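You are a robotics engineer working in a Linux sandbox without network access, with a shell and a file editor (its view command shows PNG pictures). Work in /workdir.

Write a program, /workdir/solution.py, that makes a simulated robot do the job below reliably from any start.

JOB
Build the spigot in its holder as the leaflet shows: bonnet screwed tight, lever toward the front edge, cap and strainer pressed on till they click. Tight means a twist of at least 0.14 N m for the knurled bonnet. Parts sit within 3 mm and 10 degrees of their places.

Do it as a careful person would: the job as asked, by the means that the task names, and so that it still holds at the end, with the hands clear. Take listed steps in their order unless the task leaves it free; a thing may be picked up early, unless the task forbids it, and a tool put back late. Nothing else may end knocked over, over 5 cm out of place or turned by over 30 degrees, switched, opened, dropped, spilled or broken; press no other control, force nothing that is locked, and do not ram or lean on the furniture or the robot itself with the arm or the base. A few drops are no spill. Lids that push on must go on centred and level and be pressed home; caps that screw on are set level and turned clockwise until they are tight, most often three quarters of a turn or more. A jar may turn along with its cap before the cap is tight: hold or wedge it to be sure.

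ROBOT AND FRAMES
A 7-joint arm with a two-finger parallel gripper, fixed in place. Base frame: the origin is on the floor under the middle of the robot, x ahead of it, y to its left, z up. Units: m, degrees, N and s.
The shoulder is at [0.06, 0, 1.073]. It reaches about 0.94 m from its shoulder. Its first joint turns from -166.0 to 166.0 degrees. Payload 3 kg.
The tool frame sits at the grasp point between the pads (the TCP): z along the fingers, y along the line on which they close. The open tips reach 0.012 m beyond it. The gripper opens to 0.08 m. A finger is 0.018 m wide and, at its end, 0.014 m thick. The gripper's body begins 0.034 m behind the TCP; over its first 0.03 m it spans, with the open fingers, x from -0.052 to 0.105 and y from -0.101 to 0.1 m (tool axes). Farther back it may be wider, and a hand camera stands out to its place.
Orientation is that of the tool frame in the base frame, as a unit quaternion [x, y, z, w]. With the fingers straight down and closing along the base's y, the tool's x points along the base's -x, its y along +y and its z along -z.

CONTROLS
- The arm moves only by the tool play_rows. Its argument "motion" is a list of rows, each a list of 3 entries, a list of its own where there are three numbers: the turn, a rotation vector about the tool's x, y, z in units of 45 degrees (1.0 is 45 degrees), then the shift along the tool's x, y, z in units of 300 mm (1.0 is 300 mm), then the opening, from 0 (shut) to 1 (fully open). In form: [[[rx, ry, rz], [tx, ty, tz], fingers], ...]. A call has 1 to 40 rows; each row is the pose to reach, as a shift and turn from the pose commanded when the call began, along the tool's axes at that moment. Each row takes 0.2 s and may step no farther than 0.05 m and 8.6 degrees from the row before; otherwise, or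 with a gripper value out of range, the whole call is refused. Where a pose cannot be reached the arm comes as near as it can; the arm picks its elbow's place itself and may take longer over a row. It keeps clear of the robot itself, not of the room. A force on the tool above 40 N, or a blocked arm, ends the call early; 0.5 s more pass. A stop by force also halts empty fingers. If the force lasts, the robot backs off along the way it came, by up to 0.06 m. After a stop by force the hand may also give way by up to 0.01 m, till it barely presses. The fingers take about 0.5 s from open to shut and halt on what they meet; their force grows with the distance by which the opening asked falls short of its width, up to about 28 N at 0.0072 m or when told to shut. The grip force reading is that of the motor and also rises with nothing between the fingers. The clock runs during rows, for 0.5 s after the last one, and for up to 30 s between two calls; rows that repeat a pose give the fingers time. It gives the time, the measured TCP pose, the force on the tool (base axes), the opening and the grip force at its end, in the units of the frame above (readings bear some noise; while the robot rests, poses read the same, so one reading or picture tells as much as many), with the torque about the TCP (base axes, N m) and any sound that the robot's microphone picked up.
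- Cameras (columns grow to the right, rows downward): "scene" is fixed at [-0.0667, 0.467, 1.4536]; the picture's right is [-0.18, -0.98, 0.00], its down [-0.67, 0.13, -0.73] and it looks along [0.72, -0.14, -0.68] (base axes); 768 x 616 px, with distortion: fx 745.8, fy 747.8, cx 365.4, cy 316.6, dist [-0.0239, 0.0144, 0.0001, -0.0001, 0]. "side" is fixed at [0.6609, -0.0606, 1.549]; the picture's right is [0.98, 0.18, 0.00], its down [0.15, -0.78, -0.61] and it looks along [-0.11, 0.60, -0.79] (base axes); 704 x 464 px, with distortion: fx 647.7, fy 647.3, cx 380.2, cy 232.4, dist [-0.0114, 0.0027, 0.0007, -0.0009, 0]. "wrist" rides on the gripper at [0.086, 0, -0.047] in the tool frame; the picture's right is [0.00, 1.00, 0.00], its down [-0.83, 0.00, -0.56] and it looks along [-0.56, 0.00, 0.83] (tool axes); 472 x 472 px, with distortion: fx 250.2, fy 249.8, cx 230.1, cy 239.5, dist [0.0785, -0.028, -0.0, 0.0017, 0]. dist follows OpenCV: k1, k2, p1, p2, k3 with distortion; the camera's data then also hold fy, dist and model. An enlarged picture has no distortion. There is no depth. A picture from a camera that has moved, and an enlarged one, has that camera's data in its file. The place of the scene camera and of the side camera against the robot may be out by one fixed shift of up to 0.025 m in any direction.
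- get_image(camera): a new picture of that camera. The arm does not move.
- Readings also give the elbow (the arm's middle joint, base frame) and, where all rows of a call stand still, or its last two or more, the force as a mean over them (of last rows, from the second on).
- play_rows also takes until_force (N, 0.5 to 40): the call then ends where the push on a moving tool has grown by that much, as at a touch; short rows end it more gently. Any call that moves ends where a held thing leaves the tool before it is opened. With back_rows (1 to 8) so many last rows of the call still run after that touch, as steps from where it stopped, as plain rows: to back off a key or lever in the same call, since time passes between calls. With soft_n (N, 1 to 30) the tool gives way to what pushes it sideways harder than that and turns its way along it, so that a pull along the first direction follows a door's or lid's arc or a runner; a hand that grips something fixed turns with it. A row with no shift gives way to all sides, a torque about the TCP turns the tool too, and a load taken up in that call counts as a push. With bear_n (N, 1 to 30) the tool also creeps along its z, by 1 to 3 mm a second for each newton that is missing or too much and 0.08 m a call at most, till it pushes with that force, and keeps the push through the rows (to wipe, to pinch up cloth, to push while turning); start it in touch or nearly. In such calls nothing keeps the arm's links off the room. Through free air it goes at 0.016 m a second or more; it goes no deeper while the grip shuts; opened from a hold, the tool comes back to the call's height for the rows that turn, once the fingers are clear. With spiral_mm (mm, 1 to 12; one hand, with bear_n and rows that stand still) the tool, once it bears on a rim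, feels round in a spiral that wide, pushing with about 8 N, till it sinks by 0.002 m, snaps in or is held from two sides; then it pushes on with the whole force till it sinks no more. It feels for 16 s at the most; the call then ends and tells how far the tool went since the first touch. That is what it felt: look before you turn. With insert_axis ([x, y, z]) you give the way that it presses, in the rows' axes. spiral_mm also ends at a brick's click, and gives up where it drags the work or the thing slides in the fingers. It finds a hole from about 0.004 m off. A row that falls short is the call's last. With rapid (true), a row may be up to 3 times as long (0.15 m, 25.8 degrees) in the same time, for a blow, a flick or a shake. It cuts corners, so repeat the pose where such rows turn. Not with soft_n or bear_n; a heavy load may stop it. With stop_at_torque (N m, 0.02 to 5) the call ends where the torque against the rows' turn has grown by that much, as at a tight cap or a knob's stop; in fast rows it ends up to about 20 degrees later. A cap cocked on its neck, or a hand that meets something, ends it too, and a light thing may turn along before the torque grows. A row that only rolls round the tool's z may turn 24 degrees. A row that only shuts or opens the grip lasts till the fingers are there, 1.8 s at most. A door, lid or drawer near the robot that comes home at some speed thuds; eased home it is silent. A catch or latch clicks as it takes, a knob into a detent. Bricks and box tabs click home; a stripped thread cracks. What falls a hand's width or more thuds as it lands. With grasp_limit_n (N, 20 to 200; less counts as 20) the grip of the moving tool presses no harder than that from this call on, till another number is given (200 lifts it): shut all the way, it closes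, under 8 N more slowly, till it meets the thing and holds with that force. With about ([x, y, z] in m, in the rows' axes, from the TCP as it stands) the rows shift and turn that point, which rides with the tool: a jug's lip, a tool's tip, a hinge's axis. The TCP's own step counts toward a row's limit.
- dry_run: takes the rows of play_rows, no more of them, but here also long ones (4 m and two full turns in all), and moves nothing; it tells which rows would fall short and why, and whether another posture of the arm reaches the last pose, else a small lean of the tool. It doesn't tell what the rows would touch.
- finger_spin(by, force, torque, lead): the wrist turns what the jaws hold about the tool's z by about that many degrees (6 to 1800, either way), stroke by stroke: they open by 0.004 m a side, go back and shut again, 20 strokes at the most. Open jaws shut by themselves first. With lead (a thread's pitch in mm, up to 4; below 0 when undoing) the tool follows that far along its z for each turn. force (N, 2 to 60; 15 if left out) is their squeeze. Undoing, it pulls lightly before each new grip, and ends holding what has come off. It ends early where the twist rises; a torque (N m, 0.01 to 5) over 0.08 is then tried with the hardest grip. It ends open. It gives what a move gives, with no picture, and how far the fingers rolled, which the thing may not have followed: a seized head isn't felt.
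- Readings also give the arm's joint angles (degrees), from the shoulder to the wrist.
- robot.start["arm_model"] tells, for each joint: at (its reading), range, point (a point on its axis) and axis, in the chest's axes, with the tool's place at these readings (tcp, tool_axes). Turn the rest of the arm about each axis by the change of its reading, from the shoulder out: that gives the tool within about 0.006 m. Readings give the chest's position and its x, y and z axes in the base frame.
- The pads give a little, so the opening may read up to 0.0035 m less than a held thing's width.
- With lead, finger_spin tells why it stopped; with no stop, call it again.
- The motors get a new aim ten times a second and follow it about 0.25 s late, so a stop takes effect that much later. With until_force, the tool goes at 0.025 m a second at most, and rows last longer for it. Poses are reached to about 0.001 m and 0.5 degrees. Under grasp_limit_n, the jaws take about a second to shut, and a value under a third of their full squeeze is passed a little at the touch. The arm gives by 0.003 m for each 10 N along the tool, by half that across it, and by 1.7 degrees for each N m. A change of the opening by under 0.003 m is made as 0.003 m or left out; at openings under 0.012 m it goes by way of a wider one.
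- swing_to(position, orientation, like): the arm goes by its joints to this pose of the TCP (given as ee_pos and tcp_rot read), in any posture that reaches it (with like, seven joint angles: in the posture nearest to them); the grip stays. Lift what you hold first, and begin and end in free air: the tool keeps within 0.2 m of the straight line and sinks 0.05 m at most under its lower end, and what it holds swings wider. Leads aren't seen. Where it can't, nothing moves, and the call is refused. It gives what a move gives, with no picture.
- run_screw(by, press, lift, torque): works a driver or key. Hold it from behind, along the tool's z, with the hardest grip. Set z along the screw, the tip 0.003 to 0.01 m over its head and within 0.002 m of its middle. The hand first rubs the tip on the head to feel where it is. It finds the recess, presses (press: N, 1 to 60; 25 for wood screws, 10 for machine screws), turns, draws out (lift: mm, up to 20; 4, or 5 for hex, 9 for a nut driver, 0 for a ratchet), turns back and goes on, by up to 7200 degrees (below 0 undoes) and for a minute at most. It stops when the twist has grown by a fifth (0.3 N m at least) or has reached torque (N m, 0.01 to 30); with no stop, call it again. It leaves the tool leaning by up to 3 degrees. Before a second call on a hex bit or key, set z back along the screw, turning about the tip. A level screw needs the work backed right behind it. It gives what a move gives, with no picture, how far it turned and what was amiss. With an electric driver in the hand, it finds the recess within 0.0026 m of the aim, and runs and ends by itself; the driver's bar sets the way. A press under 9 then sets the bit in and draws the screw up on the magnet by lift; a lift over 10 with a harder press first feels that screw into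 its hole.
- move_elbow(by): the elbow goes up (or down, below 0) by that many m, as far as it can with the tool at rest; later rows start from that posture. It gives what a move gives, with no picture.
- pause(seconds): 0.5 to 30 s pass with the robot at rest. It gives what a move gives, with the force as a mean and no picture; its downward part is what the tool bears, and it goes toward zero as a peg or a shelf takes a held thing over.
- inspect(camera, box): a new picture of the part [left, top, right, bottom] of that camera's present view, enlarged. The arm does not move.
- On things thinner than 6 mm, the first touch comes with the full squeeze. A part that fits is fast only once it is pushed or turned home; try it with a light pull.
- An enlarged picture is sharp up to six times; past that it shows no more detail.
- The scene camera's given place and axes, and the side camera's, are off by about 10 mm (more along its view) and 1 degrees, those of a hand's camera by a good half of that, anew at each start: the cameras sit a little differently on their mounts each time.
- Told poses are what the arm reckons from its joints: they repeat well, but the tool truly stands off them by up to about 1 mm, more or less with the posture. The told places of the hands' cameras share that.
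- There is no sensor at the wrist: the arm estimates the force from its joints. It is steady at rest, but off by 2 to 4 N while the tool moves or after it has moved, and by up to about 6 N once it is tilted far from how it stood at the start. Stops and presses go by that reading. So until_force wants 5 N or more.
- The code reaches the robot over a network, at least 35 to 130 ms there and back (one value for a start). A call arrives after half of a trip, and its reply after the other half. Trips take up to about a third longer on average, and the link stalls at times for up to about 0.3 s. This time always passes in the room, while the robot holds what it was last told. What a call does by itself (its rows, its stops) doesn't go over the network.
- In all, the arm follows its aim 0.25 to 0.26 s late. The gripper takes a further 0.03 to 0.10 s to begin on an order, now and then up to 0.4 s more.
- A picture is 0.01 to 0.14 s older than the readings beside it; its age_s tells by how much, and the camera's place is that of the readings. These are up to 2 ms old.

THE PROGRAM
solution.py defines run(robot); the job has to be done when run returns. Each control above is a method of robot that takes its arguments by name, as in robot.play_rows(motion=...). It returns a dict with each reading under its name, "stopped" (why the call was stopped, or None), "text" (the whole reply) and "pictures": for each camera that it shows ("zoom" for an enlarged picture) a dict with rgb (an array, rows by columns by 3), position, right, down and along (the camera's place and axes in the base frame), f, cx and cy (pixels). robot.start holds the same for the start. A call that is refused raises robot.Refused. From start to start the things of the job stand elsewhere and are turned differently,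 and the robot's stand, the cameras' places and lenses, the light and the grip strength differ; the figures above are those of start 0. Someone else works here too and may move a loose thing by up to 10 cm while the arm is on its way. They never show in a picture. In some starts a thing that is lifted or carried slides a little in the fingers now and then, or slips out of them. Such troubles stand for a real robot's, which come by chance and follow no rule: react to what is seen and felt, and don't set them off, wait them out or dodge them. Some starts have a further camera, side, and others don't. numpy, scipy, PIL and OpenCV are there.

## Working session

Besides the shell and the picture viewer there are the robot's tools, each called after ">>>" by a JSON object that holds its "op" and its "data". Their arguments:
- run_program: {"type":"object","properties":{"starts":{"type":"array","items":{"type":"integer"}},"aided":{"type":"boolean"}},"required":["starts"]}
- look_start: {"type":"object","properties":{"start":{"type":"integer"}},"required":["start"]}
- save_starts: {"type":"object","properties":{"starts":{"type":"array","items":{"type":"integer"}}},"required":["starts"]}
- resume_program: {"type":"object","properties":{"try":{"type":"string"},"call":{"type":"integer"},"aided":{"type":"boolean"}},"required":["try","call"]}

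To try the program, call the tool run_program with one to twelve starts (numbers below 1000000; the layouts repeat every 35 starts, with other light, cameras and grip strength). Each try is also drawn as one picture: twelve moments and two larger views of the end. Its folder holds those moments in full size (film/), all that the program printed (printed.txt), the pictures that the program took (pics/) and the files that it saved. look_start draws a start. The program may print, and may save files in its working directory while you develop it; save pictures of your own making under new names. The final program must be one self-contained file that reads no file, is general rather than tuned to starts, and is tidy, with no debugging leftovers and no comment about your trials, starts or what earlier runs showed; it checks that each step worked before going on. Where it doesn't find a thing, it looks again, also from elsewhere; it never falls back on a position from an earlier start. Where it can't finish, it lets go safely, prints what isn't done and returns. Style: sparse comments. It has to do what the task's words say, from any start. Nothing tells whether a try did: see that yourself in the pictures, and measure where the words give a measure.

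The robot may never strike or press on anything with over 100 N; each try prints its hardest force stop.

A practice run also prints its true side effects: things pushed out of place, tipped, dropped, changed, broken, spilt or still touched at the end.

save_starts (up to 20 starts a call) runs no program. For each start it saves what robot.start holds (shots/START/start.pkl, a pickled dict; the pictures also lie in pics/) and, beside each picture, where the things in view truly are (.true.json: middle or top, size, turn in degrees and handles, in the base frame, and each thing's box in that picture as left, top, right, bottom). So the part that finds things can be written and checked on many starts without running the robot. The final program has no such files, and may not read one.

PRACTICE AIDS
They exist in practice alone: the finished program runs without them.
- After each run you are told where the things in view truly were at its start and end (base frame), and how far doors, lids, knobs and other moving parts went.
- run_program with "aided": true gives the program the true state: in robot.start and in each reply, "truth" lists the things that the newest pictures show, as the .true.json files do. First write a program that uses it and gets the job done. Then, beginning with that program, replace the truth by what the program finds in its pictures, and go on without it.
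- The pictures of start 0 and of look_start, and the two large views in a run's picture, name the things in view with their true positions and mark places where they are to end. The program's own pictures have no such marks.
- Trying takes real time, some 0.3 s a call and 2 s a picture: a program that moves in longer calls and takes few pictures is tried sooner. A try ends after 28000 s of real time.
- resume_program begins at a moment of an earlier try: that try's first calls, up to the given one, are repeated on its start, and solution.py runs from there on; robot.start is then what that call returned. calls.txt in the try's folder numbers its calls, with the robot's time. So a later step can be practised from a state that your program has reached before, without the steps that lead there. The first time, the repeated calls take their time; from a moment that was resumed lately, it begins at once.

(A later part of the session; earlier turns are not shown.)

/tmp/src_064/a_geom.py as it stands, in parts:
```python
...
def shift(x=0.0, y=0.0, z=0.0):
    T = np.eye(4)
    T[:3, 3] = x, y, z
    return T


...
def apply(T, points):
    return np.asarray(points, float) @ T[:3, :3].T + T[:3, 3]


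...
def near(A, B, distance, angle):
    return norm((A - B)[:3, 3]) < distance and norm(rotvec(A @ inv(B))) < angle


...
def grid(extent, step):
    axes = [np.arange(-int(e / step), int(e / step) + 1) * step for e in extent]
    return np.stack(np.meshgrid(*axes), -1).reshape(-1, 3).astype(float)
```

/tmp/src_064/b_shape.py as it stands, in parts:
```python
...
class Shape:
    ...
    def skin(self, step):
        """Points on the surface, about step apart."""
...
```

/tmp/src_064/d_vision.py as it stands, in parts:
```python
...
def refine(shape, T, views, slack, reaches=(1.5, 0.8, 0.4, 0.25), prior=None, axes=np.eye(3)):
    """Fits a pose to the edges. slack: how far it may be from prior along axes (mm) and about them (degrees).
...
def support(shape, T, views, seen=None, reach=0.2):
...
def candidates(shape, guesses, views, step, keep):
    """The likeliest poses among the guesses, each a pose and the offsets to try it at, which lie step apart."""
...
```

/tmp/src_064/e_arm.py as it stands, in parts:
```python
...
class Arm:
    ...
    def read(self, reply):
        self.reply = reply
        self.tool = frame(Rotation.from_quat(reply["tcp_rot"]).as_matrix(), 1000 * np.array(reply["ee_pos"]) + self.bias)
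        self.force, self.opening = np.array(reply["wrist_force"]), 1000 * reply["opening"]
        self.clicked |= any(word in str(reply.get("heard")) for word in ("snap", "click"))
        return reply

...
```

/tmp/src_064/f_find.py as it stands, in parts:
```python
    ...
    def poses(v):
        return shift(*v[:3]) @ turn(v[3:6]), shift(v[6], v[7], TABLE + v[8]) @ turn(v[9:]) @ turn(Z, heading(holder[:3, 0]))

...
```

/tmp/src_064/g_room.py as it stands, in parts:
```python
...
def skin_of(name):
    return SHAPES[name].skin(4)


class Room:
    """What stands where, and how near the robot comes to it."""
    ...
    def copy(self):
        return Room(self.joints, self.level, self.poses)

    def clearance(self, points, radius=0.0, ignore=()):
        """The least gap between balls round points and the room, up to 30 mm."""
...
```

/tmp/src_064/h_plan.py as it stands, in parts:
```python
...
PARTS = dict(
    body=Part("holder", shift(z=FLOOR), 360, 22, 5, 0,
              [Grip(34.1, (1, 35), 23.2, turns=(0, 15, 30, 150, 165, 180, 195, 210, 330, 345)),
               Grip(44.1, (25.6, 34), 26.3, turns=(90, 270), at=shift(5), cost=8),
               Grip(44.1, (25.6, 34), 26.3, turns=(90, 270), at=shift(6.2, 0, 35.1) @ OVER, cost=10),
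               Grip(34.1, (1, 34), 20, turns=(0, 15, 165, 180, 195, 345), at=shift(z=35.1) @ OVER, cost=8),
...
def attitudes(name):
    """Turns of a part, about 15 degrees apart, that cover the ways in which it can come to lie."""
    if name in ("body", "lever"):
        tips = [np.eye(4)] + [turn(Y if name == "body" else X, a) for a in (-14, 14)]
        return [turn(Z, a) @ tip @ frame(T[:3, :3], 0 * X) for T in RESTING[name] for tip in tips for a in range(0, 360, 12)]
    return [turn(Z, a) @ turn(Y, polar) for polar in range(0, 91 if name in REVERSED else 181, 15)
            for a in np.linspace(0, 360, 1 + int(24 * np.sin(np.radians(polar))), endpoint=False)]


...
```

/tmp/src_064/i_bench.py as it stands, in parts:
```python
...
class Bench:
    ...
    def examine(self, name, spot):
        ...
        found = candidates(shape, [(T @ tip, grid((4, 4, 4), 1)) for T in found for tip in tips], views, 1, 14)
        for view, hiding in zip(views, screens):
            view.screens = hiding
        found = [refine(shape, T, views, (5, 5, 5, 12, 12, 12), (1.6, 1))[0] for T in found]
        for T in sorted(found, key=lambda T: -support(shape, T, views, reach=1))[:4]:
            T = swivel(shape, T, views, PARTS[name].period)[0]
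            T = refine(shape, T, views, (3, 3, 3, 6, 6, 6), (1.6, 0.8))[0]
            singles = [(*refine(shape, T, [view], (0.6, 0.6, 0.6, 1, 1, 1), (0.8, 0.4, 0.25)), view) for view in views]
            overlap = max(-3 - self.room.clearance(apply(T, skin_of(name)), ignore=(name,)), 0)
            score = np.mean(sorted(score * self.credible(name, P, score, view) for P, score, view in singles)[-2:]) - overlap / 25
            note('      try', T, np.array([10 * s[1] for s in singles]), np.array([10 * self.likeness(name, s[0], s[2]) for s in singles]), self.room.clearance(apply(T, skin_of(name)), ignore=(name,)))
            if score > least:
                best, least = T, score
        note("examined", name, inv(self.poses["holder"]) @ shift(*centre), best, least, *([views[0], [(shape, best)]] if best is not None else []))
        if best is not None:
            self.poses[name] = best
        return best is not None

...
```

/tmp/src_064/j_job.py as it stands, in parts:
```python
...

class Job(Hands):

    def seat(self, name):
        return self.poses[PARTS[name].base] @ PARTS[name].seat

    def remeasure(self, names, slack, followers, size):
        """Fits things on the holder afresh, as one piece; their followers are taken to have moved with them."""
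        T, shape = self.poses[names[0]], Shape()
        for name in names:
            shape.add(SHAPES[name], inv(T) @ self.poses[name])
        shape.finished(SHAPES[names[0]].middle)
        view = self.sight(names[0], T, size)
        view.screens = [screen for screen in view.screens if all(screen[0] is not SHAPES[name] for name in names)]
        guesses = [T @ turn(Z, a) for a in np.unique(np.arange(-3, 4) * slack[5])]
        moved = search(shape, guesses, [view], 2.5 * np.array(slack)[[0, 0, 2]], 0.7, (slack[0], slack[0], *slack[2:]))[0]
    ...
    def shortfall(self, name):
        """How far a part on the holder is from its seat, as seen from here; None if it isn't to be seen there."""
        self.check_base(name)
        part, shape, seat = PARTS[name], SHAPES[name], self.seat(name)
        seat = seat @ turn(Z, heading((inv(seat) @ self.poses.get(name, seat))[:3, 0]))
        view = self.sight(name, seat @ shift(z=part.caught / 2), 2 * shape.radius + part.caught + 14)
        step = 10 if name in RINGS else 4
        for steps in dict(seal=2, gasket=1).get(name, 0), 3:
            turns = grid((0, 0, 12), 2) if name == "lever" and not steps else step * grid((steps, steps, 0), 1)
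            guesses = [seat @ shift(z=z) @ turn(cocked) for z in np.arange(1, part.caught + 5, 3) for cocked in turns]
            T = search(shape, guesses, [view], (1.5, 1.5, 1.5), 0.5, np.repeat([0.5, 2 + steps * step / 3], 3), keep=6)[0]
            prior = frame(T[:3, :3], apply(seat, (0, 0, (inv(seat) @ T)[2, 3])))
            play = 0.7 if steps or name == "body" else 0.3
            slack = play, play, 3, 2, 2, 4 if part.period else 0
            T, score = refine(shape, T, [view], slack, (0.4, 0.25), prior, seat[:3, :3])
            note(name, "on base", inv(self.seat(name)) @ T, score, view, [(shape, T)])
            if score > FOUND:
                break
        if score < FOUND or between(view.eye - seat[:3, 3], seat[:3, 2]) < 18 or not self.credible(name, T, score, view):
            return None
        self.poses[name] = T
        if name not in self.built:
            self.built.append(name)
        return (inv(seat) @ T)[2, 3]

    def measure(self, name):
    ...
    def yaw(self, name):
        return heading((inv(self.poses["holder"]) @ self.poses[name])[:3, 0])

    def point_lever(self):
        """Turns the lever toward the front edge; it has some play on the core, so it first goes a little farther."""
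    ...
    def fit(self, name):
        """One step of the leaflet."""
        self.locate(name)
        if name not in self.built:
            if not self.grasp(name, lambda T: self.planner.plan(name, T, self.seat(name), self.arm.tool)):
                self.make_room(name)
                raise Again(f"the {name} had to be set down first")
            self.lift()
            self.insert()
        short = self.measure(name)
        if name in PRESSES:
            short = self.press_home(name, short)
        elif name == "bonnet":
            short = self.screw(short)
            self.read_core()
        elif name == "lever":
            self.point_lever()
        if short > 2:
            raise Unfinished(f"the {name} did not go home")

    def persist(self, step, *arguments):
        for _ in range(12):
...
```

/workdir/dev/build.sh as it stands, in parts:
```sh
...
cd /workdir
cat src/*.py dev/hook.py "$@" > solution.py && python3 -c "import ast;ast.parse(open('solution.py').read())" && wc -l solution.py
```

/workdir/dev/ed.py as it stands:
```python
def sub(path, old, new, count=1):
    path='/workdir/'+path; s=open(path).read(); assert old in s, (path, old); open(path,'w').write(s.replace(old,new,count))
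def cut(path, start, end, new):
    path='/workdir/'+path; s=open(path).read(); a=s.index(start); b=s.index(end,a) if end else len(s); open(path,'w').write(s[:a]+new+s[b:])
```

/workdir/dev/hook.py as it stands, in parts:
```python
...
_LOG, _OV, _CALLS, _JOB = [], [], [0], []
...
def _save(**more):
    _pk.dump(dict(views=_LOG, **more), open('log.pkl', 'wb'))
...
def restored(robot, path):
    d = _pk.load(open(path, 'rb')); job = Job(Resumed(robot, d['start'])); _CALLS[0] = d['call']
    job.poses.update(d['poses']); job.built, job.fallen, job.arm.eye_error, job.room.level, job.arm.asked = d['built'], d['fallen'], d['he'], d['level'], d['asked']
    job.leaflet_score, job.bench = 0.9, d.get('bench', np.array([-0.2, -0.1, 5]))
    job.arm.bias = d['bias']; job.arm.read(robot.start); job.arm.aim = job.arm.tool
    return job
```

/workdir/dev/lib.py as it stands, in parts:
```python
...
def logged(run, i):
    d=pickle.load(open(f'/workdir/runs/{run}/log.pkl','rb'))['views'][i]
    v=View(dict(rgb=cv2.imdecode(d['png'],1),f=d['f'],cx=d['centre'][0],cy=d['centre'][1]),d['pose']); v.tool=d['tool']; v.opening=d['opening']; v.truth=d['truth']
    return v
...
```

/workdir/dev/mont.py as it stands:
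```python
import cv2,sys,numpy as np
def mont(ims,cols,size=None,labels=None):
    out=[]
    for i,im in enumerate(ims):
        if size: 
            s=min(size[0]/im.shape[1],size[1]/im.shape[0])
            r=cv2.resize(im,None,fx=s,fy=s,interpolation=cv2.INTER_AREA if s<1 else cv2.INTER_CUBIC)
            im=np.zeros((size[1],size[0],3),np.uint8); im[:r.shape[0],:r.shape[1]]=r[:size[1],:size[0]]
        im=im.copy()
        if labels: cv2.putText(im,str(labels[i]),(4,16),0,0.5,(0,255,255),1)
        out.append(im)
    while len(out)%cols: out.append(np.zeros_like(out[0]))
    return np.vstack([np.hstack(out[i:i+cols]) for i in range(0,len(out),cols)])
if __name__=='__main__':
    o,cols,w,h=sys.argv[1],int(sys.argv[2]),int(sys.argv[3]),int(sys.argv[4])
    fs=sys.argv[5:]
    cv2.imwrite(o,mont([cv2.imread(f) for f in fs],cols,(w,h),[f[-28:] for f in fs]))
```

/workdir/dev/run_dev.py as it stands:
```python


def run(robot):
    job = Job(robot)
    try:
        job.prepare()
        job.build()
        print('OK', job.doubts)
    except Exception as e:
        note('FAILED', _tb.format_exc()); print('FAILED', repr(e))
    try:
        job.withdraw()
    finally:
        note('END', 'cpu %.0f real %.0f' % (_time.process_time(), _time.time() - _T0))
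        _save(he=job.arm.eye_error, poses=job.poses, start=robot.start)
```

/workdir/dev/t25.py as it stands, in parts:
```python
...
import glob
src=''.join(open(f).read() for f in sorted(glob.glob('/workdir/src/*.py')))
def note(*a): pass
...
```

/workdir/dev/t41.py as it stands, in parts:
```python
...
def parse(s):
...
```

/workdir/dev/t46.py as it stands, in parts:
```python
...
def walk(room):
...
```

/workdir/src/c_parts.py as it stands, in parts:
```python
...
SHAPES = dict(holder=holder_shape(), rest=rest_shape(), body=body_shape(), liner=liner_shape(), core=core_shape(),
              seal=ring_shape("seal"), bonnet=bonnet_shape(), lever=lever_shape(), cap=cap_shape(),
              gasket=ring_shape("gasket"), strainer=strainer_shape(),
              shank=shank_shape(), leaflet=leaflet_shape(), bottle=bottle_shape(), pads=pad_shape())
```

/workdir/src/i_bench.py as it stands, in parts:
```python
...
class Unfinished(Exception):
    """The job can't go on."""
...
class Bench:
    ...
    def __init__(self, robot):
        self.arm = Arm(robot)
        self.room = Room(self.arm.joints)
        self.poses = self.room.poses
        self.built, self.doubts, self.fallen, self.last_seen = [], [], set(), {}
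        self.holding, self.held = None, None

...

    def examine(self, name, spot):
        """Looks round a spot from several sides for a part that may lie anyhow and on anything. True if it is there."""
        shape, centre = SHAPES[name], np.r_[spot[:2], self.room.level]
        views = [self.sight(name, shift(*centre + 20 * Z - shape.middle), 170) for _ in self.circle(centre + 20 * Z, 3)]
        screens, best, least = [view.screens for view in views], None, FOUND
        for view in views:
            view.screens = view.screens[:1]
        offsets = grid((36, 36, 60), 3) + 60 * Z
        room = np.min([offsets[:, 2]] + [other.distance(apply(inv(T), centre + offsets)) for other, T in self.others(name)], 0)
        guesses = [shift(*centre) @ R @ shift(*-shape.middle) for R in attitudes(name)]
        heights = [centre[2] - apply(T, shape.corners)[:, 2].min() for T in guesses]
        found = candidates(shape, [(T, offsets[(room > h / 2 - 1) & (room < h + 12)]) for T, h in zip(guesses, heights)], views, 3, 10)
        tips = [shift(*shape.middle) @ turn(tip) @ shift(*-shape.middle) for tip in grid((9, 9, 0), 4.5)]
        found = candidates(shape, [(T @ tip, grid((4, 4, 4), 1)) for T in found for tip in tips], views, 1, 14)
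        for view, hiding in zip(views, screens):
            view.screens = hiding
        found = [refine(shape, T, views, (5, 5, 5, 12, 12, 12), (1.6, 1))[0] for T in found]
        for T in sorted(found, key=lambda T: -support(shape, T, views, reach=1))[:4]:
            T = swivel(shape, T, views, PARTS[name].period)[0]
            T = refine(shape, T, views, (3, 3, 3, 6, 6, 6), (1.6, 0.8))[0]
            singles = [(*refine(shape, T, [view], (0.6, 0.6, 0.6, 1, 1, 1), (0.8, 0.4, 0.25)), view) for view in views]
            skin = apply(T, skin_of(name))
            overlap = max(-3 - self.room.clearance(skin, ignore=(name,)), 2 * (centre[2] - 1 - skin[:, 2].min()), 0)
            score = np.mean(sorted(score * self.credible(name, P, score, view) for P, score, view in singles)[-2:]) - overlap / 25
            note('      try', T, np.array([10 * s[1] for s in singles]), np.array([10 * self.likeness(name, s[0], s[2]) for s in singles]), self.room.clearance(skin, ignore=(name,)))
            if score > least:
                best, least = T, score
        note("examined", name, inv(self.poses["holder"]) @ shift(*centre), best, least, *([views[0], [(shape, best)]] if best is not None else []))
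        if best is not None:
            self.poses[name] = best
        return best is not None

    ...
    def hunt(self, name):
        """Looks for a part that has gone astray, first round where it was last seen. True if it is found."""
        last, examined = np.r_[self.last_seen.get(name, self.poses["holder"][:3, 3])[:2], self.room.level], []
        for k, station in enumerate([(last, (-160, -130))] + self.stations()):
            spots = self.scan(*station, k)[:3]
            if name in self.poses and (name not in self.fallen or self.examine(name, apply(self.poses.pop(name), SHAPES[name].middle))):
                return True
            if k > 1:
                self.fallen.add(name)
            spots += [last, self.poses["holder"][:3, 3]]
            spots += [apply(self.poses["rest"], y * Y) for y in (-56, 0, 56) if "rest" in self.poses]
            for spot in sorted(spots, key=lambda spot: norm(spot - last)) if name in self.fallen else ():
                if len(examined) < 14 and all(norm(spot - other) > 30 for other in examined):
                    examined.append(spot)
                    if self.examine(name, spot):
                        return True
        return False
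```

View /workdir/v/m1.png

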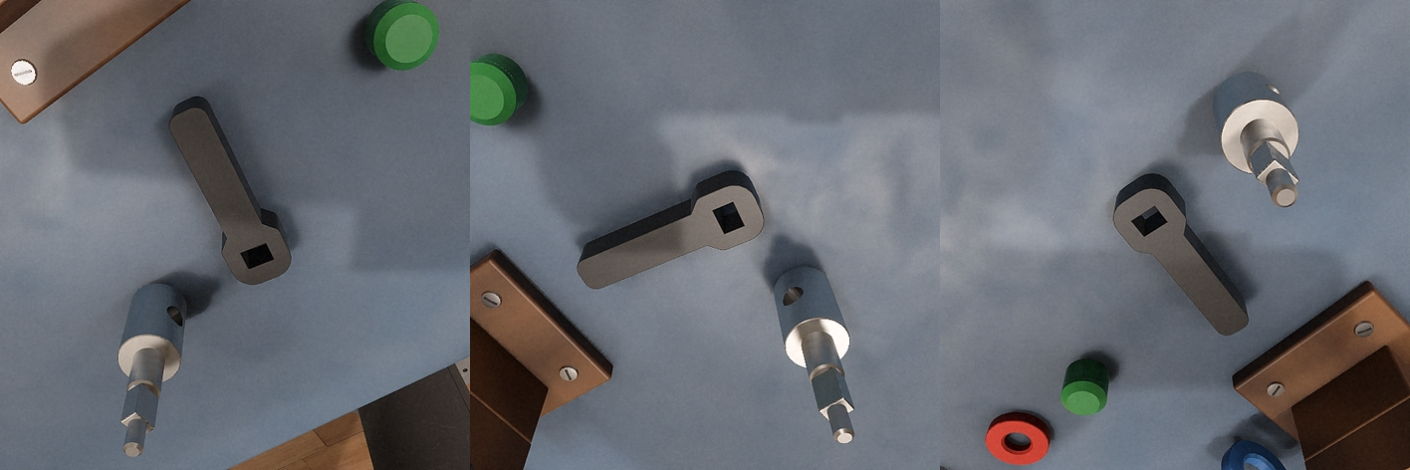

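```bash
cd /workdir && export OMP_NUM_THREADS=1; python3 - <<'E'
exec(open('dev/ed.py').read())
sub('src/i_bench.py',"""        found = candidates(shape, [(T @ tip, grid((4, 4, 4), 1)) for T in found for tip in tips], views, 1, 14)
        for view, hiding in zip(views, screens):
            view.screens = hiding
        found = [refine(shape, T, views, (5, 5, 5, 12, 12, 12), (1.6, 1))[0] for T in found]
        for T in sorted(found, key=lambda T: -support(shape, T, views, reach=1))[:4]:
""","""        found = [P for T in found for P in candidates(shape, [(T @ tip, grid((4, 4, 4), 1)) for tip in tips], views, 1, 2)]
        for view, hiding in zip(views, screens):
            view.screens = hiding
        found = [refine(shape, T, views, (5, 5, 5, 12, 12, 12), (1.6, 1))[0] for T in found]
        found.sort(key=lambda T: -support(shape, T, views, reach=1))
        found = [T for k, T in enumerate(found) if not any(near(T, other, 1.5, 6) for other in found[:k])]
        for T in [*guesses, *found[:4]]:
""")
sub('src/i_bench.py',"def examine(self, name, spot):","def examine(self, name, spot, guesses=()):")
sub('src/i_bench.py',"""        guesses = [shift(*centre) @ R @ shift(*-shape.middle) for R in attitudes(name)]
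        heights = [centre[2] - apply(T, shape.corners)[:, 2].min() for T in guesses]
        found = candidates(shape, [(T, offsets[(room > h / 2 - 1) & (room < h + 12)]) for T, h in zip(guesses, heights)], views, 3, 10)
""","""        turned = [shift(*centre) @ R @ shift(*-shape.middle) for R in attitudes(name)]
        heights = [centre[2] - apply(T, shape.corners)[:, 2].min() for T in turned]
        found = candidates(shape, [(T, offsets[(room > h / 2 - 1) & (room < h + 12)]) for T, h in zip(turned, heights)], views, 3, 10)
""")
sub('src/i_bench.py',"""            if name in self.poses and (name not in self.fallen or self.examine(name, apply(self.poses.pop(name), SHAPES[name].middle))):
                return True
""","""            if name in self.poses and name in self.fallen:
                T = self.poses.pop(name)
                self.examine(name, apply(T, SHAPES[name].middle), [T])
            if name in self.poses:
                return True
""")
E
(V=1 timeout 500 python3 dev/t35.py a 0:3 12:0,1,2 > /tmp/t35a.txt 2>&1 &) ; V=1 timeout 500 python3 dev/t35.py b 7:0 13 > /tmp/t35b.txt 2>&1; cat /tmp/t35a.txt /tmp/t35b.txt
```

```text
     [496.1 391.3 746.1] [-0.6  0.8  0. ] [6.1 6.3 5.7] [10. 10. 10.] -3.2
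     [503.8 379.8 759.7] [-0.05 -0.04  1.  ] [7.8 8.1 3.1] [10. 10. 10.] -0.3
     [494.2 390.  746.1] [-0.6  0.8 -0. ] [5.8 6.3 5.2] [10. 10. 10.] -3.2
     [504.2 380.1 759.8] [-0. -0.  1.] [8.6 9.  9. ] [10. 10. 10.] 0.3
0.3 lever 0.90 [] rank 0 clear 0.0 err [-0. -1. -0.] tilt 0/0 50s
     [476.3 506.5 795.8] [ 0.01 -0.    1.  ] [7.5 7.2 7.3] [10. 10. 10.] -0.1
     [476.2 506.5 795.8] [ 0.01 -0.    1.  ] [7.5 7.  7.1] [10. 10. 10.] -0.1
     [476.3 506.6 795.8] [0.01 0.   1.  ] [7.5 6.9 7.2] [10. 10. 10.] -0.1
     [476.2 506.5 795.8] [0.01 0.   1.  ] [7.5 7.1 7.2] [10. 10. 10.] -0.1
12.0 seal 0.74 [] rank 0 clear 0.0 err [-1.  1. -0.] tilt 1/0 38s
     [538.3 514.  750.4] [ 0.91  0.41 -0.06] [5.7 7.6 6.6] [10. 10. 10.] -0.2
     [536.9 512.6 750.8] [-0.87 -0.42  0.25] [2.7 2.1 2.8] [10. 10. 10.] -4.1
     [537.1 513.2 751.3] [-0.83 -0.38  0.41] [2.9 2.2 2.3] [10. 10. 10.] -6.2
     [537.9 513.6 746.6] [-0.86 -0.31 -0.41] [2.2 1.8 2.1] [10. 10. 10.] -8.7
12.1 strainer 0.71 [] rank 0 clear 0.0 err [-2.  1. -1.] tilt 93/93 66s
     [598.4 418.4 747.5] [-0.91 -0.42  0.01] [6.9 5.6 6.5] [10. 10. 10.] 0.0
     [623.9 430.1 747.8] [0.91 0.42 0.05] [4.7 5.8 3.5] [7. 9. 9.] -2.3
     [622.5 429.7 745.9] [ 0.9   0.42 -0.12] [4.4 2.8 3.9] [10.  9. 10.] -0.8
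     [617.3 412.6 748.8] [ 0.52 -0.85  0.02] [2.6 1.9 1.9] [10. 10. 10.] 0.2
12.2 cap 0.67 [] rank 0 clear 0.0 err [-1.  2. -1.] tilt 89/89 36s
     [115.9 467.  747. ] [ 0.34 -0.94 -0.  ] [6.6] [10.] -7.5
     [116.  467.  745.4] [ 0.34 -0.94 -0.01] [6.6] [10.] -9.1
     [104.4 505.4 746.7] [-0.35  0.94  0.  ] [6.4] [10.] -8.0
     [104.2 505.4 748.1] [-0.35  0.94  0.  ] [6.3] [10.] -6.5
7.0 gasket 0.00 [] rank 0 clear 0.0 err [-110. -485. -756.] tilt 0/90 15s
     [542.6 598.3 750.6] [-0.94 -0.35 -0.04] [7.1 7.8 6.5] [10. 10. 10.] -0.5
     [543.6 599.6 749.6] [0.92 0.36 0.15] [4.  3.6 2.1] [10. 10. 10.] -3.8
     [543.7 600.1 749.2] [ 0.86  0.26 -0.43] [2.2 2.  3.9] [10. 10. 10.] -6.6
     [543.7 599.8 748.2] [ 0.89  0.32 -0.32] [3.2 1.9 3.1] [10. 10. 10.] -6.3
13.0 strainer 0.74 [] rank 0 clear 0.0 err [-1.  0. -0.] tilt 92/93 61s
     [639.6 461.8 759.2] [ 0.01 -0.    1.  ] [9.3 7.4 9.2] [10. 10.  7.] 0.2
     [639.6 461.8 759.2] [ 0. -0.  1.] [9.3 7.5 9.2] [10. 10.  7.] 0.2
     [639.6 461.8 759.2] [ 0.01 -0.    1.  ] [9.3 7.5 9.2] [10. 10.  6.] 0.2
     [639.6 461.8 759.2] [ 0.01 -0.    1.  ] [9.2 7.4 9.2] [10. 10.  7.] 0.2
13.1 cap 0.92 [] rank 0 clear 0.0 err [-1. -0. -1.] tilt 0/0 33s
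     [463.  503.8 758.8] [ 0.01 -0.    1.  ] [8.7 8.  7.9] [10. 10. 10.] -0.3
     [463.  503.8 758.8] [ 0.01 -0.    1.  ] [8.7 8.  7.9] [10. 10. 10.] -0.3
     [453.  493.8 744.9] [-0.7  -0.72  0.01] [6.5 4.7 5.3] [10. 10. 10.] -4.2
     [439.1 546.9 742. ] [ 0.71  0.7  -0.  ] [1.8 5.  3.5] [10. 10. 10.] -7.4
13.2 lever 0.83 [] rank 0 clear 0.0 err [-1.  0. -1.] tilt 1/0 52s
     [223.9 651.3 759.5] [0.01 0.   1.  ] [7.4 7.3 7.3] [10. 10. 10.] 0.5
     [223.9 651.2 759.4] [0.01 0.   1.  ] [7.4 7.3 7.2] [10. 10. 10.] 0.5
     [223.8 651.2 759.4] [0.01 0.   1.  ] [7.4 7.3 7.2] [10. 10. 10.] 0.5
     [223.9 651.3 759.4] [0.01 0.   1.  ] [7.5 7.3 7.1] [10. 10. 10.] 0.5
13.3 bonnet 0.74 [] rank 0 clear 0.0 err [-1.  0. -0.] tilt 0/0 43s
     [342.5 579.3 759.4] [ 0. -0.  1.] [7.1 6.5 7.1] [ 9.  9. 10.] 1.4
     [342.5 579.3 759.4] [-0.01 -0.    1.  ] [7.2 6.5 7. ] [ 9.  9. 10.] 1.3
     [342.4 579.2 759.2] [0.03 0.01 1.  ] [5.9 3.9 5.5] [ 9.  9. 10.] 0.9
     [342.2 579.1 759.3] [0.05 0.03 1.  ] [5.2 2.9 5.1] [ 9.  8. 10.] 0.7
13.4 core 0.71 [] rank 0 clear 0.0 err [-2.  0. -0.] tilt 0/0 57s
     [345.7 509.3 760.1] [ 0. -0.  1.] [7.9 7.5 7.4] [ 9.  9. 10.] 1.1
     [345.9 509.3 755.6] [ 0.02  0.   -1.  ] [6.6 5.7 6. ] [ 9.  9. 10.] 0.7
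     [345.7 509.3 760.1] [ 0. -0.  1.] [7.9 7.5 7.4] [ 9.  9. 10.] 1.1
     [343.6 510.4 757.5] [-0.89  0.46  0.01] [4.8 4.8 3.9] [10. 10. 10.] 1.3
13.5 body 0.77 [] rank 0 clear 0.0 err [-1.  0. -0.] tilt 0/0 78s
```

```bash
cd /workdir && export OMP_NUM_THREADS=1; python3 - <<'E'
exec(open('dev/ed.py').read())
sub('src/i_bench.py',"""            singles = [(*refine(""","""            if (sunk := centre[2] - apply(T, shape.corners)[:, 2].min()) > 1:
                T = refine(shape, shift(z=sunk) @ T, views, (5, 5, 0.05, 0.5, 0.5, 6), (3.2, 1.6, 0.8))[0]
            singles = [(*refine(""")
sub('src/i_bench.py',"""            skin = apply(T, skin_of(name))
            overlap = max(-3 - self.room.clearance(skin, ignore=(name,)), 2 * (centre[2] - 1 - skin[:, 2].min()), 0)
""","""            overlap = max(-3 - self.room.clearance(apply(T, skin_of(name)), ignore=(name,)), 0)
""")
sub('src/i_bench.py',"self.room.clearance(skin, ignore=(name,)))\n            if score > least","self.room.clearance(apply(T, skin_of(name)), ignore=(name,)))\n            if score > least")
E
cat > dev/t66.py <<'E'
exec(open('dev/lib.py').read())
def note(*a):
    if a[0].strip()=='try': print('    ',a[1][:3,3].round(1),a[1][:3,2].round(2),a[2].round(1),a[3].round(0),round(a[4],1))
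L=pickle.load(open('runs/063_start55/log.pkl','rb')); D=L['views']
vs=[logged('063_start55',i) for i in (30,31,32)]
job=Job.__new__(Job); job.holding=None; job.built=[]; job.bench=np.array([-0.2,-0.1,5]); job.room=Room(None); job.poses=job.room.poses; job.poses.update(D[30]['poses']); job.room.level=job.poses['holder'][2,3]
class A: pass
job.arm=A(); job.arm.opening=80; it=iter(vs); job.arm.look=lambda *a:next(it); job.circle=lambda *a:range(len(vs))
print(job.examine('cap',np.array([557.7,382.9,745])), job.poses.get('cap'))
E
(V=1 timeout 500 python3 dev/t35.py a 7:0 9 > /tmp/t35a.txt 2>&1 &) ; python3 dev/t66.py; V=1 timeout 400 python3 dev/t35.py b 1 > /tmp/t35b.txt 2>&1; cat /tmp/t35a.txt /tmp/t35b.txt
```

```text
     [557.7 383.  739.5] [ 0. -0.  1.] [9.3 7.8 9. ] [10. 10. 10.] 0.4
     [557.7 383.  739.5] [-0. -0.  1.] [9.3 7.7 9. ] [10. 10. 10.] 0.4
     [557.7 383.  739.5] [-0. -0.  1.] [9.3 7.8 9. ] [10. 10. 10.] 0.4
     [557.7 383.  739.5] [-0. -0.  1.] [9.3 7.8 9.1] [10. 10. 10.] 0.4
True [[ 5.56676102e-01 -8.30729588e-01 -2.63260091e-04  5.57668460e+02]
 [ 8.30725938e-01  5.56674545e-01 -2.80485540e-03  3.83005188e+02]
 [ 2.47662656e-03  1.34269898e-03  9.99996032e-01  7.39471117e+02]
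 [ 0.00000000e+00  0.00000000e+00  0.00000000e+00  1.00000000e+00]]
     [115.9 467.3 755.1] [ 0.35 -0.94 -0.  ] [5.8] [10.] -5.6
     [115.9 467.3 755.1] [ 0.35 -0.94 -0.  ] [5.7] [10.] -5.6
     [103.6 505.4 755.1] [-0.34  0.94  0.  ] [5.8] [10.] -4.0
     [103.5 505.4 755.1] [-0.34  0.94  0.  ] [5.8] [10.] -4.0
7.0 gasket 0.54 [] rank 0 clear 0.0 err [ 0.  2. -1.] tilt 90/90 12s
     [506.1 672.5 757.9] [-0.99  0.09  0.09] [5.3] [10.] 0.5
     [545.8 669.  754.5] [ 0.99 -0.09 -0.09] [5.2] [10.] 0.5
     [547.2 669.7 756.7] [ 1.   -0.1  -0.01] [6.6] [10.] 1.3
     [506.3 673.5 758.5] [-0.99  0.09  0.08] [6.1] [10.] 1.2
9.0 gasket 0.66 [] rank 0 clear 0.0 err [-1.  1.  1.] tilt 90/90 8s
     [532.9 473.2 751.2] [-0.44  0.9  -0.05] [8.4 7.3 7. ] [ 9.  9. 10.] 0.1
     [532.7 471.8 755.7] [ 0.42 -0.88  0.22] [1.5 1.5 0.2] [ 8.  9. 10.] -0.7
     [532.3 472.8 755.7] [ 0.43 -0.84 -0.33] [1.6 1.  1. ] [ 9.  9. 10.] 0.5
     [531.6 472.3 755.8] [ 0.47 -0.82 -0.34] [1.1 1.4 1.2] [ 9.  9. 10.] 0.5
9.1 strainer 0.79 [] rank 0 clear 0.0 err [-0.  0.  0.] tilt 93/93 65s
     [480.3 507.1 793.9] [-0. -0.  1.] [8.  8.7 8.7] [10. 10. 10.] -0.3
     [480.3 507.1 793.9] [-0. -0.  1.] [8.1 8.6 8.7] [10. 10. 10.] -0.3
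     [480.3 507.1 793.9] [-0. -0.  1.] [8.1 8.7 8.6] [10. 10. 10.] -0.3
     [480.3 507.1 793.9] [-0. -0.  1.] [8.  8.7 8.7] [10. 10. 10.] -0.3
9.2 cap 0.87 [] rank 0 clear 0.0 err [-1.  0. -1.] tilt 0/0 63s
     [494.9 414.3 760.9] [0.02 0.01 1.  ] [5.6 8.9 5.2] [10. 10. 10.] -0.0
     [491.7 426.1 750.3] [-0.27  0.96 -0.01] [2.4 6.3 3.2] [10. 10. 10.] 0.5
     [491.7 427.2 750.2] [-0.26  0.97  0.  ] [3.2 0.9 3.1] [10. 10. 10.] 0.5
     [488.6 427.3 750.1] [-0.24  0.97 -0.  ] [5.5 0.3 3.3] [10. 10. 10.] 0.5
9.3 lever 0.73 [] rank 0 clear 0.0 err [-1. -0.  0.] tilt 1/180 36s
     [462.1 508.8 815.8] [-0.05 -0.    1.  ] [8.7 8.6 8.8] [ 8.  9. 10.] 0.1
     [462.1 508.8 815.8] [-0.05 -0.    1.  ] [8.8 8.6 8.8] [ 8.  9. 10.] 0.2
     [462.1 508.8 815.8] [-0.05 -0.    1.  ] [8.8 8.6 8.8] [ 8.  9. 10.] 0.1
     [462.1 508.8 815.8] [-0.05 -0.    1.  ] [8.7 8.6 8.8] [ 8.  9. 10.] 0.1
9.4 bonnet 0.88 [] rank 0 clear 0.0 err [-0. -0. -0.] tilt 3/3 66s
     [339.5 501.5 749.8] [-0.94 -0.34 -0.  ] [5.6 7.2 6.3] [10. 10. 10.] 0.3
     [340.3 501.9 751.4] [-0.93 -0.34 -0.15] [2.4 1.6 3.7] [10. 10. 10.] 0.4
     [339.5 501.5 749.6] [-0.94 -0.34  0.  ] [5.7 7.1 6.2] [10. 10. 10.] 0.2
     [340.4 501.9 751. ] [-0.93 -0.34 -0.1 ] [2.5 2.7 3.5] [10. 10. 10.] 0.5
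9.5 core 0.67 [] rank 0 clear 0.0 err [-1. -0. -0.] tilt 90/90 46s
     [457.5 635.2 760.3] [ 0. -0.  1.] [7.5 7.6 7.8] [10. 10. 10.] 0.7
     [457.5 635.2 760.3] [ 0. -0.  1.] [7.5 7.6 7.8] [10. 10. 10.] 0.7
     [457.5 635.2 760.3] [ 0. -0.  1.] [7.5 7.6 7.8] [10. 10. 10.] 0.7
     [457.5 635.2 760.3] [ 0. -0.  1.] [7.5 7.6 7.8] [10. 10. 10.] 0.6
9.6 body 0.77 [] rank 0 clear 0.0 err [-0.  0.  0.] tilt 0/0 82s
     [482.3 527.1 767.1] [ 0.34 -0.02  0.94] [7.5 7.9 7.2] [10. 10. 10.] -0.2
     [482.3 527.1 767.1] [ 0.34 -0.02  0.94] [7.5 7.9 7.5] [10. 10. 10.] -0.2
     [482.3 527.1 767.1] [ 0.34 -0.02  0.94] [7.5 8.  7.2] [10. 10. 10.] -0.2
     [482.3 527.2 767.1] [ 0.34 -0.02  0.94] [7.5 7.9 7.5] [10. 10. 10.] -0.1
1.0 gasket 0.77 [] rank 0 clear 0.0 err [1. 2. 0.] tilt 20/20 34s
     [440.5 555.6 793.9] [0.86 0.08 0.5 ] [5.4 5.2 7.1] [10.  8. 10.] -0.4
     [440.5 555.6 793.9] [0.86 0.08 0.5 ] [5.4 5.2 7.3] [10.  8. 10.] -0.4
     [438.9 556.9 789.5] [-0.77 -0.04 -0.64] [2.3 2.5 2.3] [7. 8. 9.] -3.9
     [438.9 556.8 789.6] [-0.77 -0.04 -0.64] [2.4 2.2 2.2] [9. 8. 9.] -3.9
1.1 strainer 0.63 [] rank 0 clear 0.0 err [-0.  2. -0.] tilt 60/60 57s
     [461.4 489.  750.4] [1.   0.08 0.  ] [1.5 4.5 0.8] [10. 10. 10.] 0.5
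     [447.1 485.9 766.1] [ 0.01 -0.11  0.99] [0.5 1.4 1.6] [10.  9. 10.] 0.4
     [444.1 487.8 761.7] [-0.01  0.15  0.99] [0.4 2.  1.3] [10. 10. 10.] 0.5
     [437.5 438.4 750.4] [-1.   -0.08  0.  ] [0.8 3.9 0.7] [10. 10. 10.] 0.4
1.2 lever 0.00 [] rank 0 clear 0.0 err [-449. -486. -740.] tilt 0/180 44s
     [373.8 541.8 760. ] [ 0.01 -0.    1.  ] [8.3 7.9 7.5] [10. 10. 10.] 0.1
     [373.8 541.8 760. ] [ 0.01 -0.01  1.  ] [8.3 8.  7.4] [10. 10. 10.] 0.1
     [373.8 541.8 760. ] [ 0.01 -0.01  1.  ] [8.2 8.  7.4] [10. 10. 10.] 0.1
     [373.8 541.8 760. ] [ 0.01 -0.01  1.  ] [8.4 7.9 7.3] [10. 10. 10.] 0.1
1.3 bonnet 0.82 [] rank 0 clear 0.0 err [-0.  2.  0.] tilt 1/0 68s
     [354.5 655.8 750. ] [ 0.73  0.68 -0.  ] [5.6 6.6 5.8] [10.  9. 10.] 0.3
     [354.5 655.8 750. ] [ 0.73  0.68 -0.  ] [5.6 6.6 5.8] [10.  9. 10.] 0.3
     [354.5 655.8 750. ] [ 0.74  0.68 -0.  ] [5.6 6.6 5.8] [10.  9. 10.] 0.3
     [354.4 655.9 749.7] [0.74 0.67 0.01] [5.6 6.6 5.9] [10.  9. 10.] -0.2
1.4 core 0.62 [] rank 0 clear 0.0 err [ 0.  2. -0.] tilt 89/90 41s
     [347.6 461.8 752.8] [ 0.74 -0.67 -0.01] [6.  6.6 5.2] [10. 10. 10.] -0.2
     [340.6 468.2 752.8] [-0.74  0.68 -0.02] [5.7 6.2 4.9] [10. 10. 10.] -0.3
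     [340.4 468.3 752.7] [-0.74  0.67 -0.01] [5.7 6.1 5.5] [10. 10. 10.] -0.2
     [347.6 461.7 753. ] [ 0.74 -0.67  0.01] [6.5 6.  5.1] [10. 10. 10.] -0.1
1.5 liner 0.63 [] rank 0 clear 0.0 err [ 0.  2. -0.] tilt 90/90 24s
     [530.3 515.9 763. ] [-0.05 -0.19  0.98] [6.8 7.2 8.1] [10. 10.  9.] 0.3
     [530.3 515.9 763. ] [-0.05 -0.19  0.98] [6.8 7.2 8.1] [10. 10.  9.] 0.3
     [530.3 517.2 765.5] [-0.04 -0.3   0.95] [3.  2.7 2.6] [9. 8. 9.] 0.5
     [530.7 516.8 758.6] [ 0.05  0.2  -0.98] [5.8 6.2 6.5] [10.  9. 10.] 0.0
1.6 body 0.77 [] rank 0 clear 0.0 err [ 0.  1. -0.] tilt 12/11 87s
```

```bash
cd /workdir && export OMP_NUM_THREADS=1; cat > dev/t65.py <<'E'
exec(open('dev/lib.py').read())
def note(*a): pass
L=pickle.load(open('runs/043_start1/log.pkl','rb')); d=L['drops'][2]; print(d['truth'], d['spot'], d['level'])
vs=[logged('043_start1',i) for i in d['views'][:3]]
cv2.imwrite('v/m1.png',mont([v.rgb[:,:,::-1].copy() for v in vs],3,(400,400),['']*3))
E
python3 dev/t65.py
```

```text
{'name': 'spigot lever', 'centre': [0.449, 0.465, 0.746], 'size': [0.02, 0.062, 0.012], 'yaw': -175.0, 'tilt': 180, 'foot_top_z': [0.74, 0.752]} [455.63842101 477.17386985 750.40077736] 740.4007773612262
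```

View /workdir/v/m1.png

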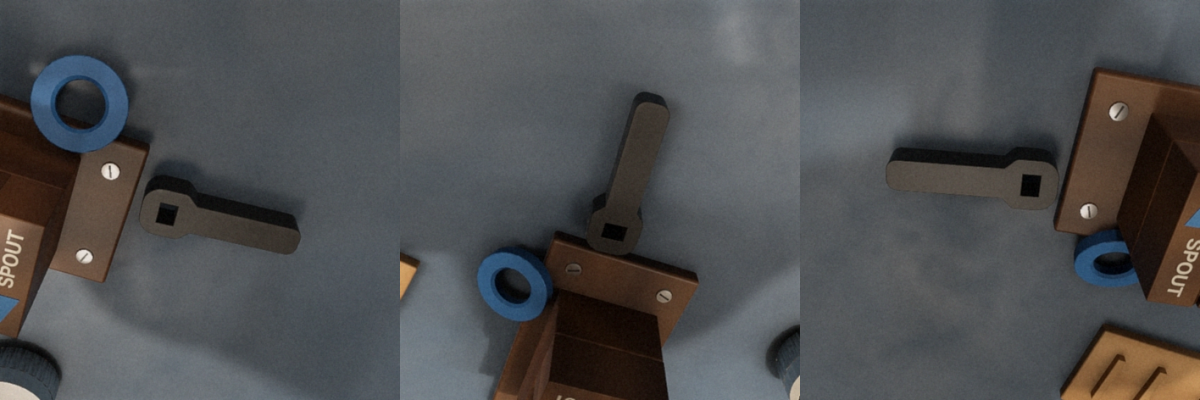

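```bash
cd /workdir && export OMP_NUM_THREADS=1; python3 - <<'E'
exec(open('dev/ed.py').read())
sub('src/h_plan.py',"for tip in tips for a in range(0, 360, 12)]","for tip in tips for a in range(0, 360, 6)]")
sub('src/h_plan.py','"""Turns of a part, about 15 degrees apart, that cover','"""Turns of a part that cover')
E
(timeout 500 python3 dev/t35.py a 0:3 1:2 5:1 7:2 > /tmp/t35a.txt 2>&1 &) ;  timeout 400 python3 dev/t35.py b 9:3 13:2 1:6 > /tmp/t35b.txt 2>&1; sleep 15; cat /tmp/t35a.txt /tmp/t35b.txt; dev/build.sh dev/run_dev.py
```

```text
0.3 lever 0.90 [] rank 0 clear 0.0 err [-0. -1. -0.] tilt 0/0 88s
1.2 lever 0.81 [] rank 0 clear 0.0 err [-1.  2. -0.] tilt 0/180 83s
5.1 lever 0.84 [] rank 0 clear 0.0 err [ 0. -2. -1.] tilt 9/171 86s
9.3 lever 0.76 [] rank 0 clear 0.0 err [-1.  0. -0.] tilt 1/180 71s
13.2 lever 0.83 [] rank 0 clear 0.0 err [-1.  0. -1.] tilt 1/0 89s
1.6 body 0.77 [] rank 0 clear 0.0 err [ 0.  1. -0.] tilt 12/11 162s
2279 solution.py
```

```bash
cd /workdir && python3 - <<'E'
exec(open('dev/ed.py').read())
sub('src/j_job.py',"""            self.point_lever()
        if short > 2:
""","""            self.point_lever()
            if abs(self.yaw("lever")) > 10:
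                raise Unfinished("the lever doesn't point to the front edge")
        if short > 2:
""")
sub('src/j_job.py',"""            if name not in self.built:
                self.persist(self.fit, name)
                note("DONE", name)
""","""            if name not in self.done:
                self.persist(self.fit, name)
                self.done.append(name)
                note("DONE", name)
""")
sub('src/i_bench.py',"self.built, self.doubts, self.fallen, self.last_seen = [], [], set(), {}","self.built, self.fallen, self.last_seen = [], set(), {}")
sub('src/j_job.py',"""class Job(Hands):

""","""class Job(Hands):

    def __init__(self, robot):
        super().__init__(robot)
        self.done, self.doubts = [], []

""")
s=open('src/j_job.py').read()
s+='''

def run(robot):
    job = Job(robot)
    for steps in (job.prepare, job.build), (job.withdraw,):
        try:
            for step in steps:
                step()
        except Exception as trouble:
            note("FAILED", _tb.format_exc())
            job.doubts.append(str(trouble))
    left = [name for name in PARTS if name not in job.done]
    print(f"Not fitted: {', '.join(left)}." if left else "The spigot is built.")
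    for doubt in job.doubts:
        print(f"Trouble: {doubt}.")
'''
open('src/j_job.py','w').write(s)
open('dev/run_dev.py','w').write('''

_run = run
def run(robot):
    try:
        _run(robot)
    finally:
        job = _JOB[0]
        note('END', 'cpu %.0f real %.0f' % (_time.process_time(), _time.time() - _T0), job.doubts)
        _save(he=job.arm.eye_error, poses=job.poses, start=robot.start)
''')
sub('dev/hook.py',"    job.leaflet_score, job.bench","    job.done = list(job.built); job.leaflet_score, job.bench")
E
cat > dev/final.py <<'E'
import ast,glob,sys
src=''.join(open(f).read() for f in sorted(glob.glob('/workdir/src/*.py')))
def is_note(n):
    if isinstance(n,ast.Expr) and isinstance(n.value,ast.Call) and getattr(n.value.func,'id','')=='note': return True
    return isinstance(n,ast.If) and not n.orelse and all(map(is_note,n.body))
drop=set()
for n in ast.walk(ast.parse(src)):
    if is_note(n): drop|=set(range(n.lineno,n.end_lineno+1))
out=''.join(l for k,l in enumerate(src.splitlines(True),1) if k not in drop)
while '\n\n\n\n' in out: out=out.replace('\n\n\n\n','\n\n\n')
ast.parse(out); assert 'note(' not in out and 'truth' not in out
open(sys.argv[1],'w').write(out); print(len(out.splitlines()),'lines')
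E
python3 dev/final.py /tmp/final.py; python3 -m pyflakes /tmp/final.py 2>&1 | head; dev/build.sh dev/run_dev.py
```

```text
2177 lines
python3.13: No module named pyflakes
2296 solution.py
```

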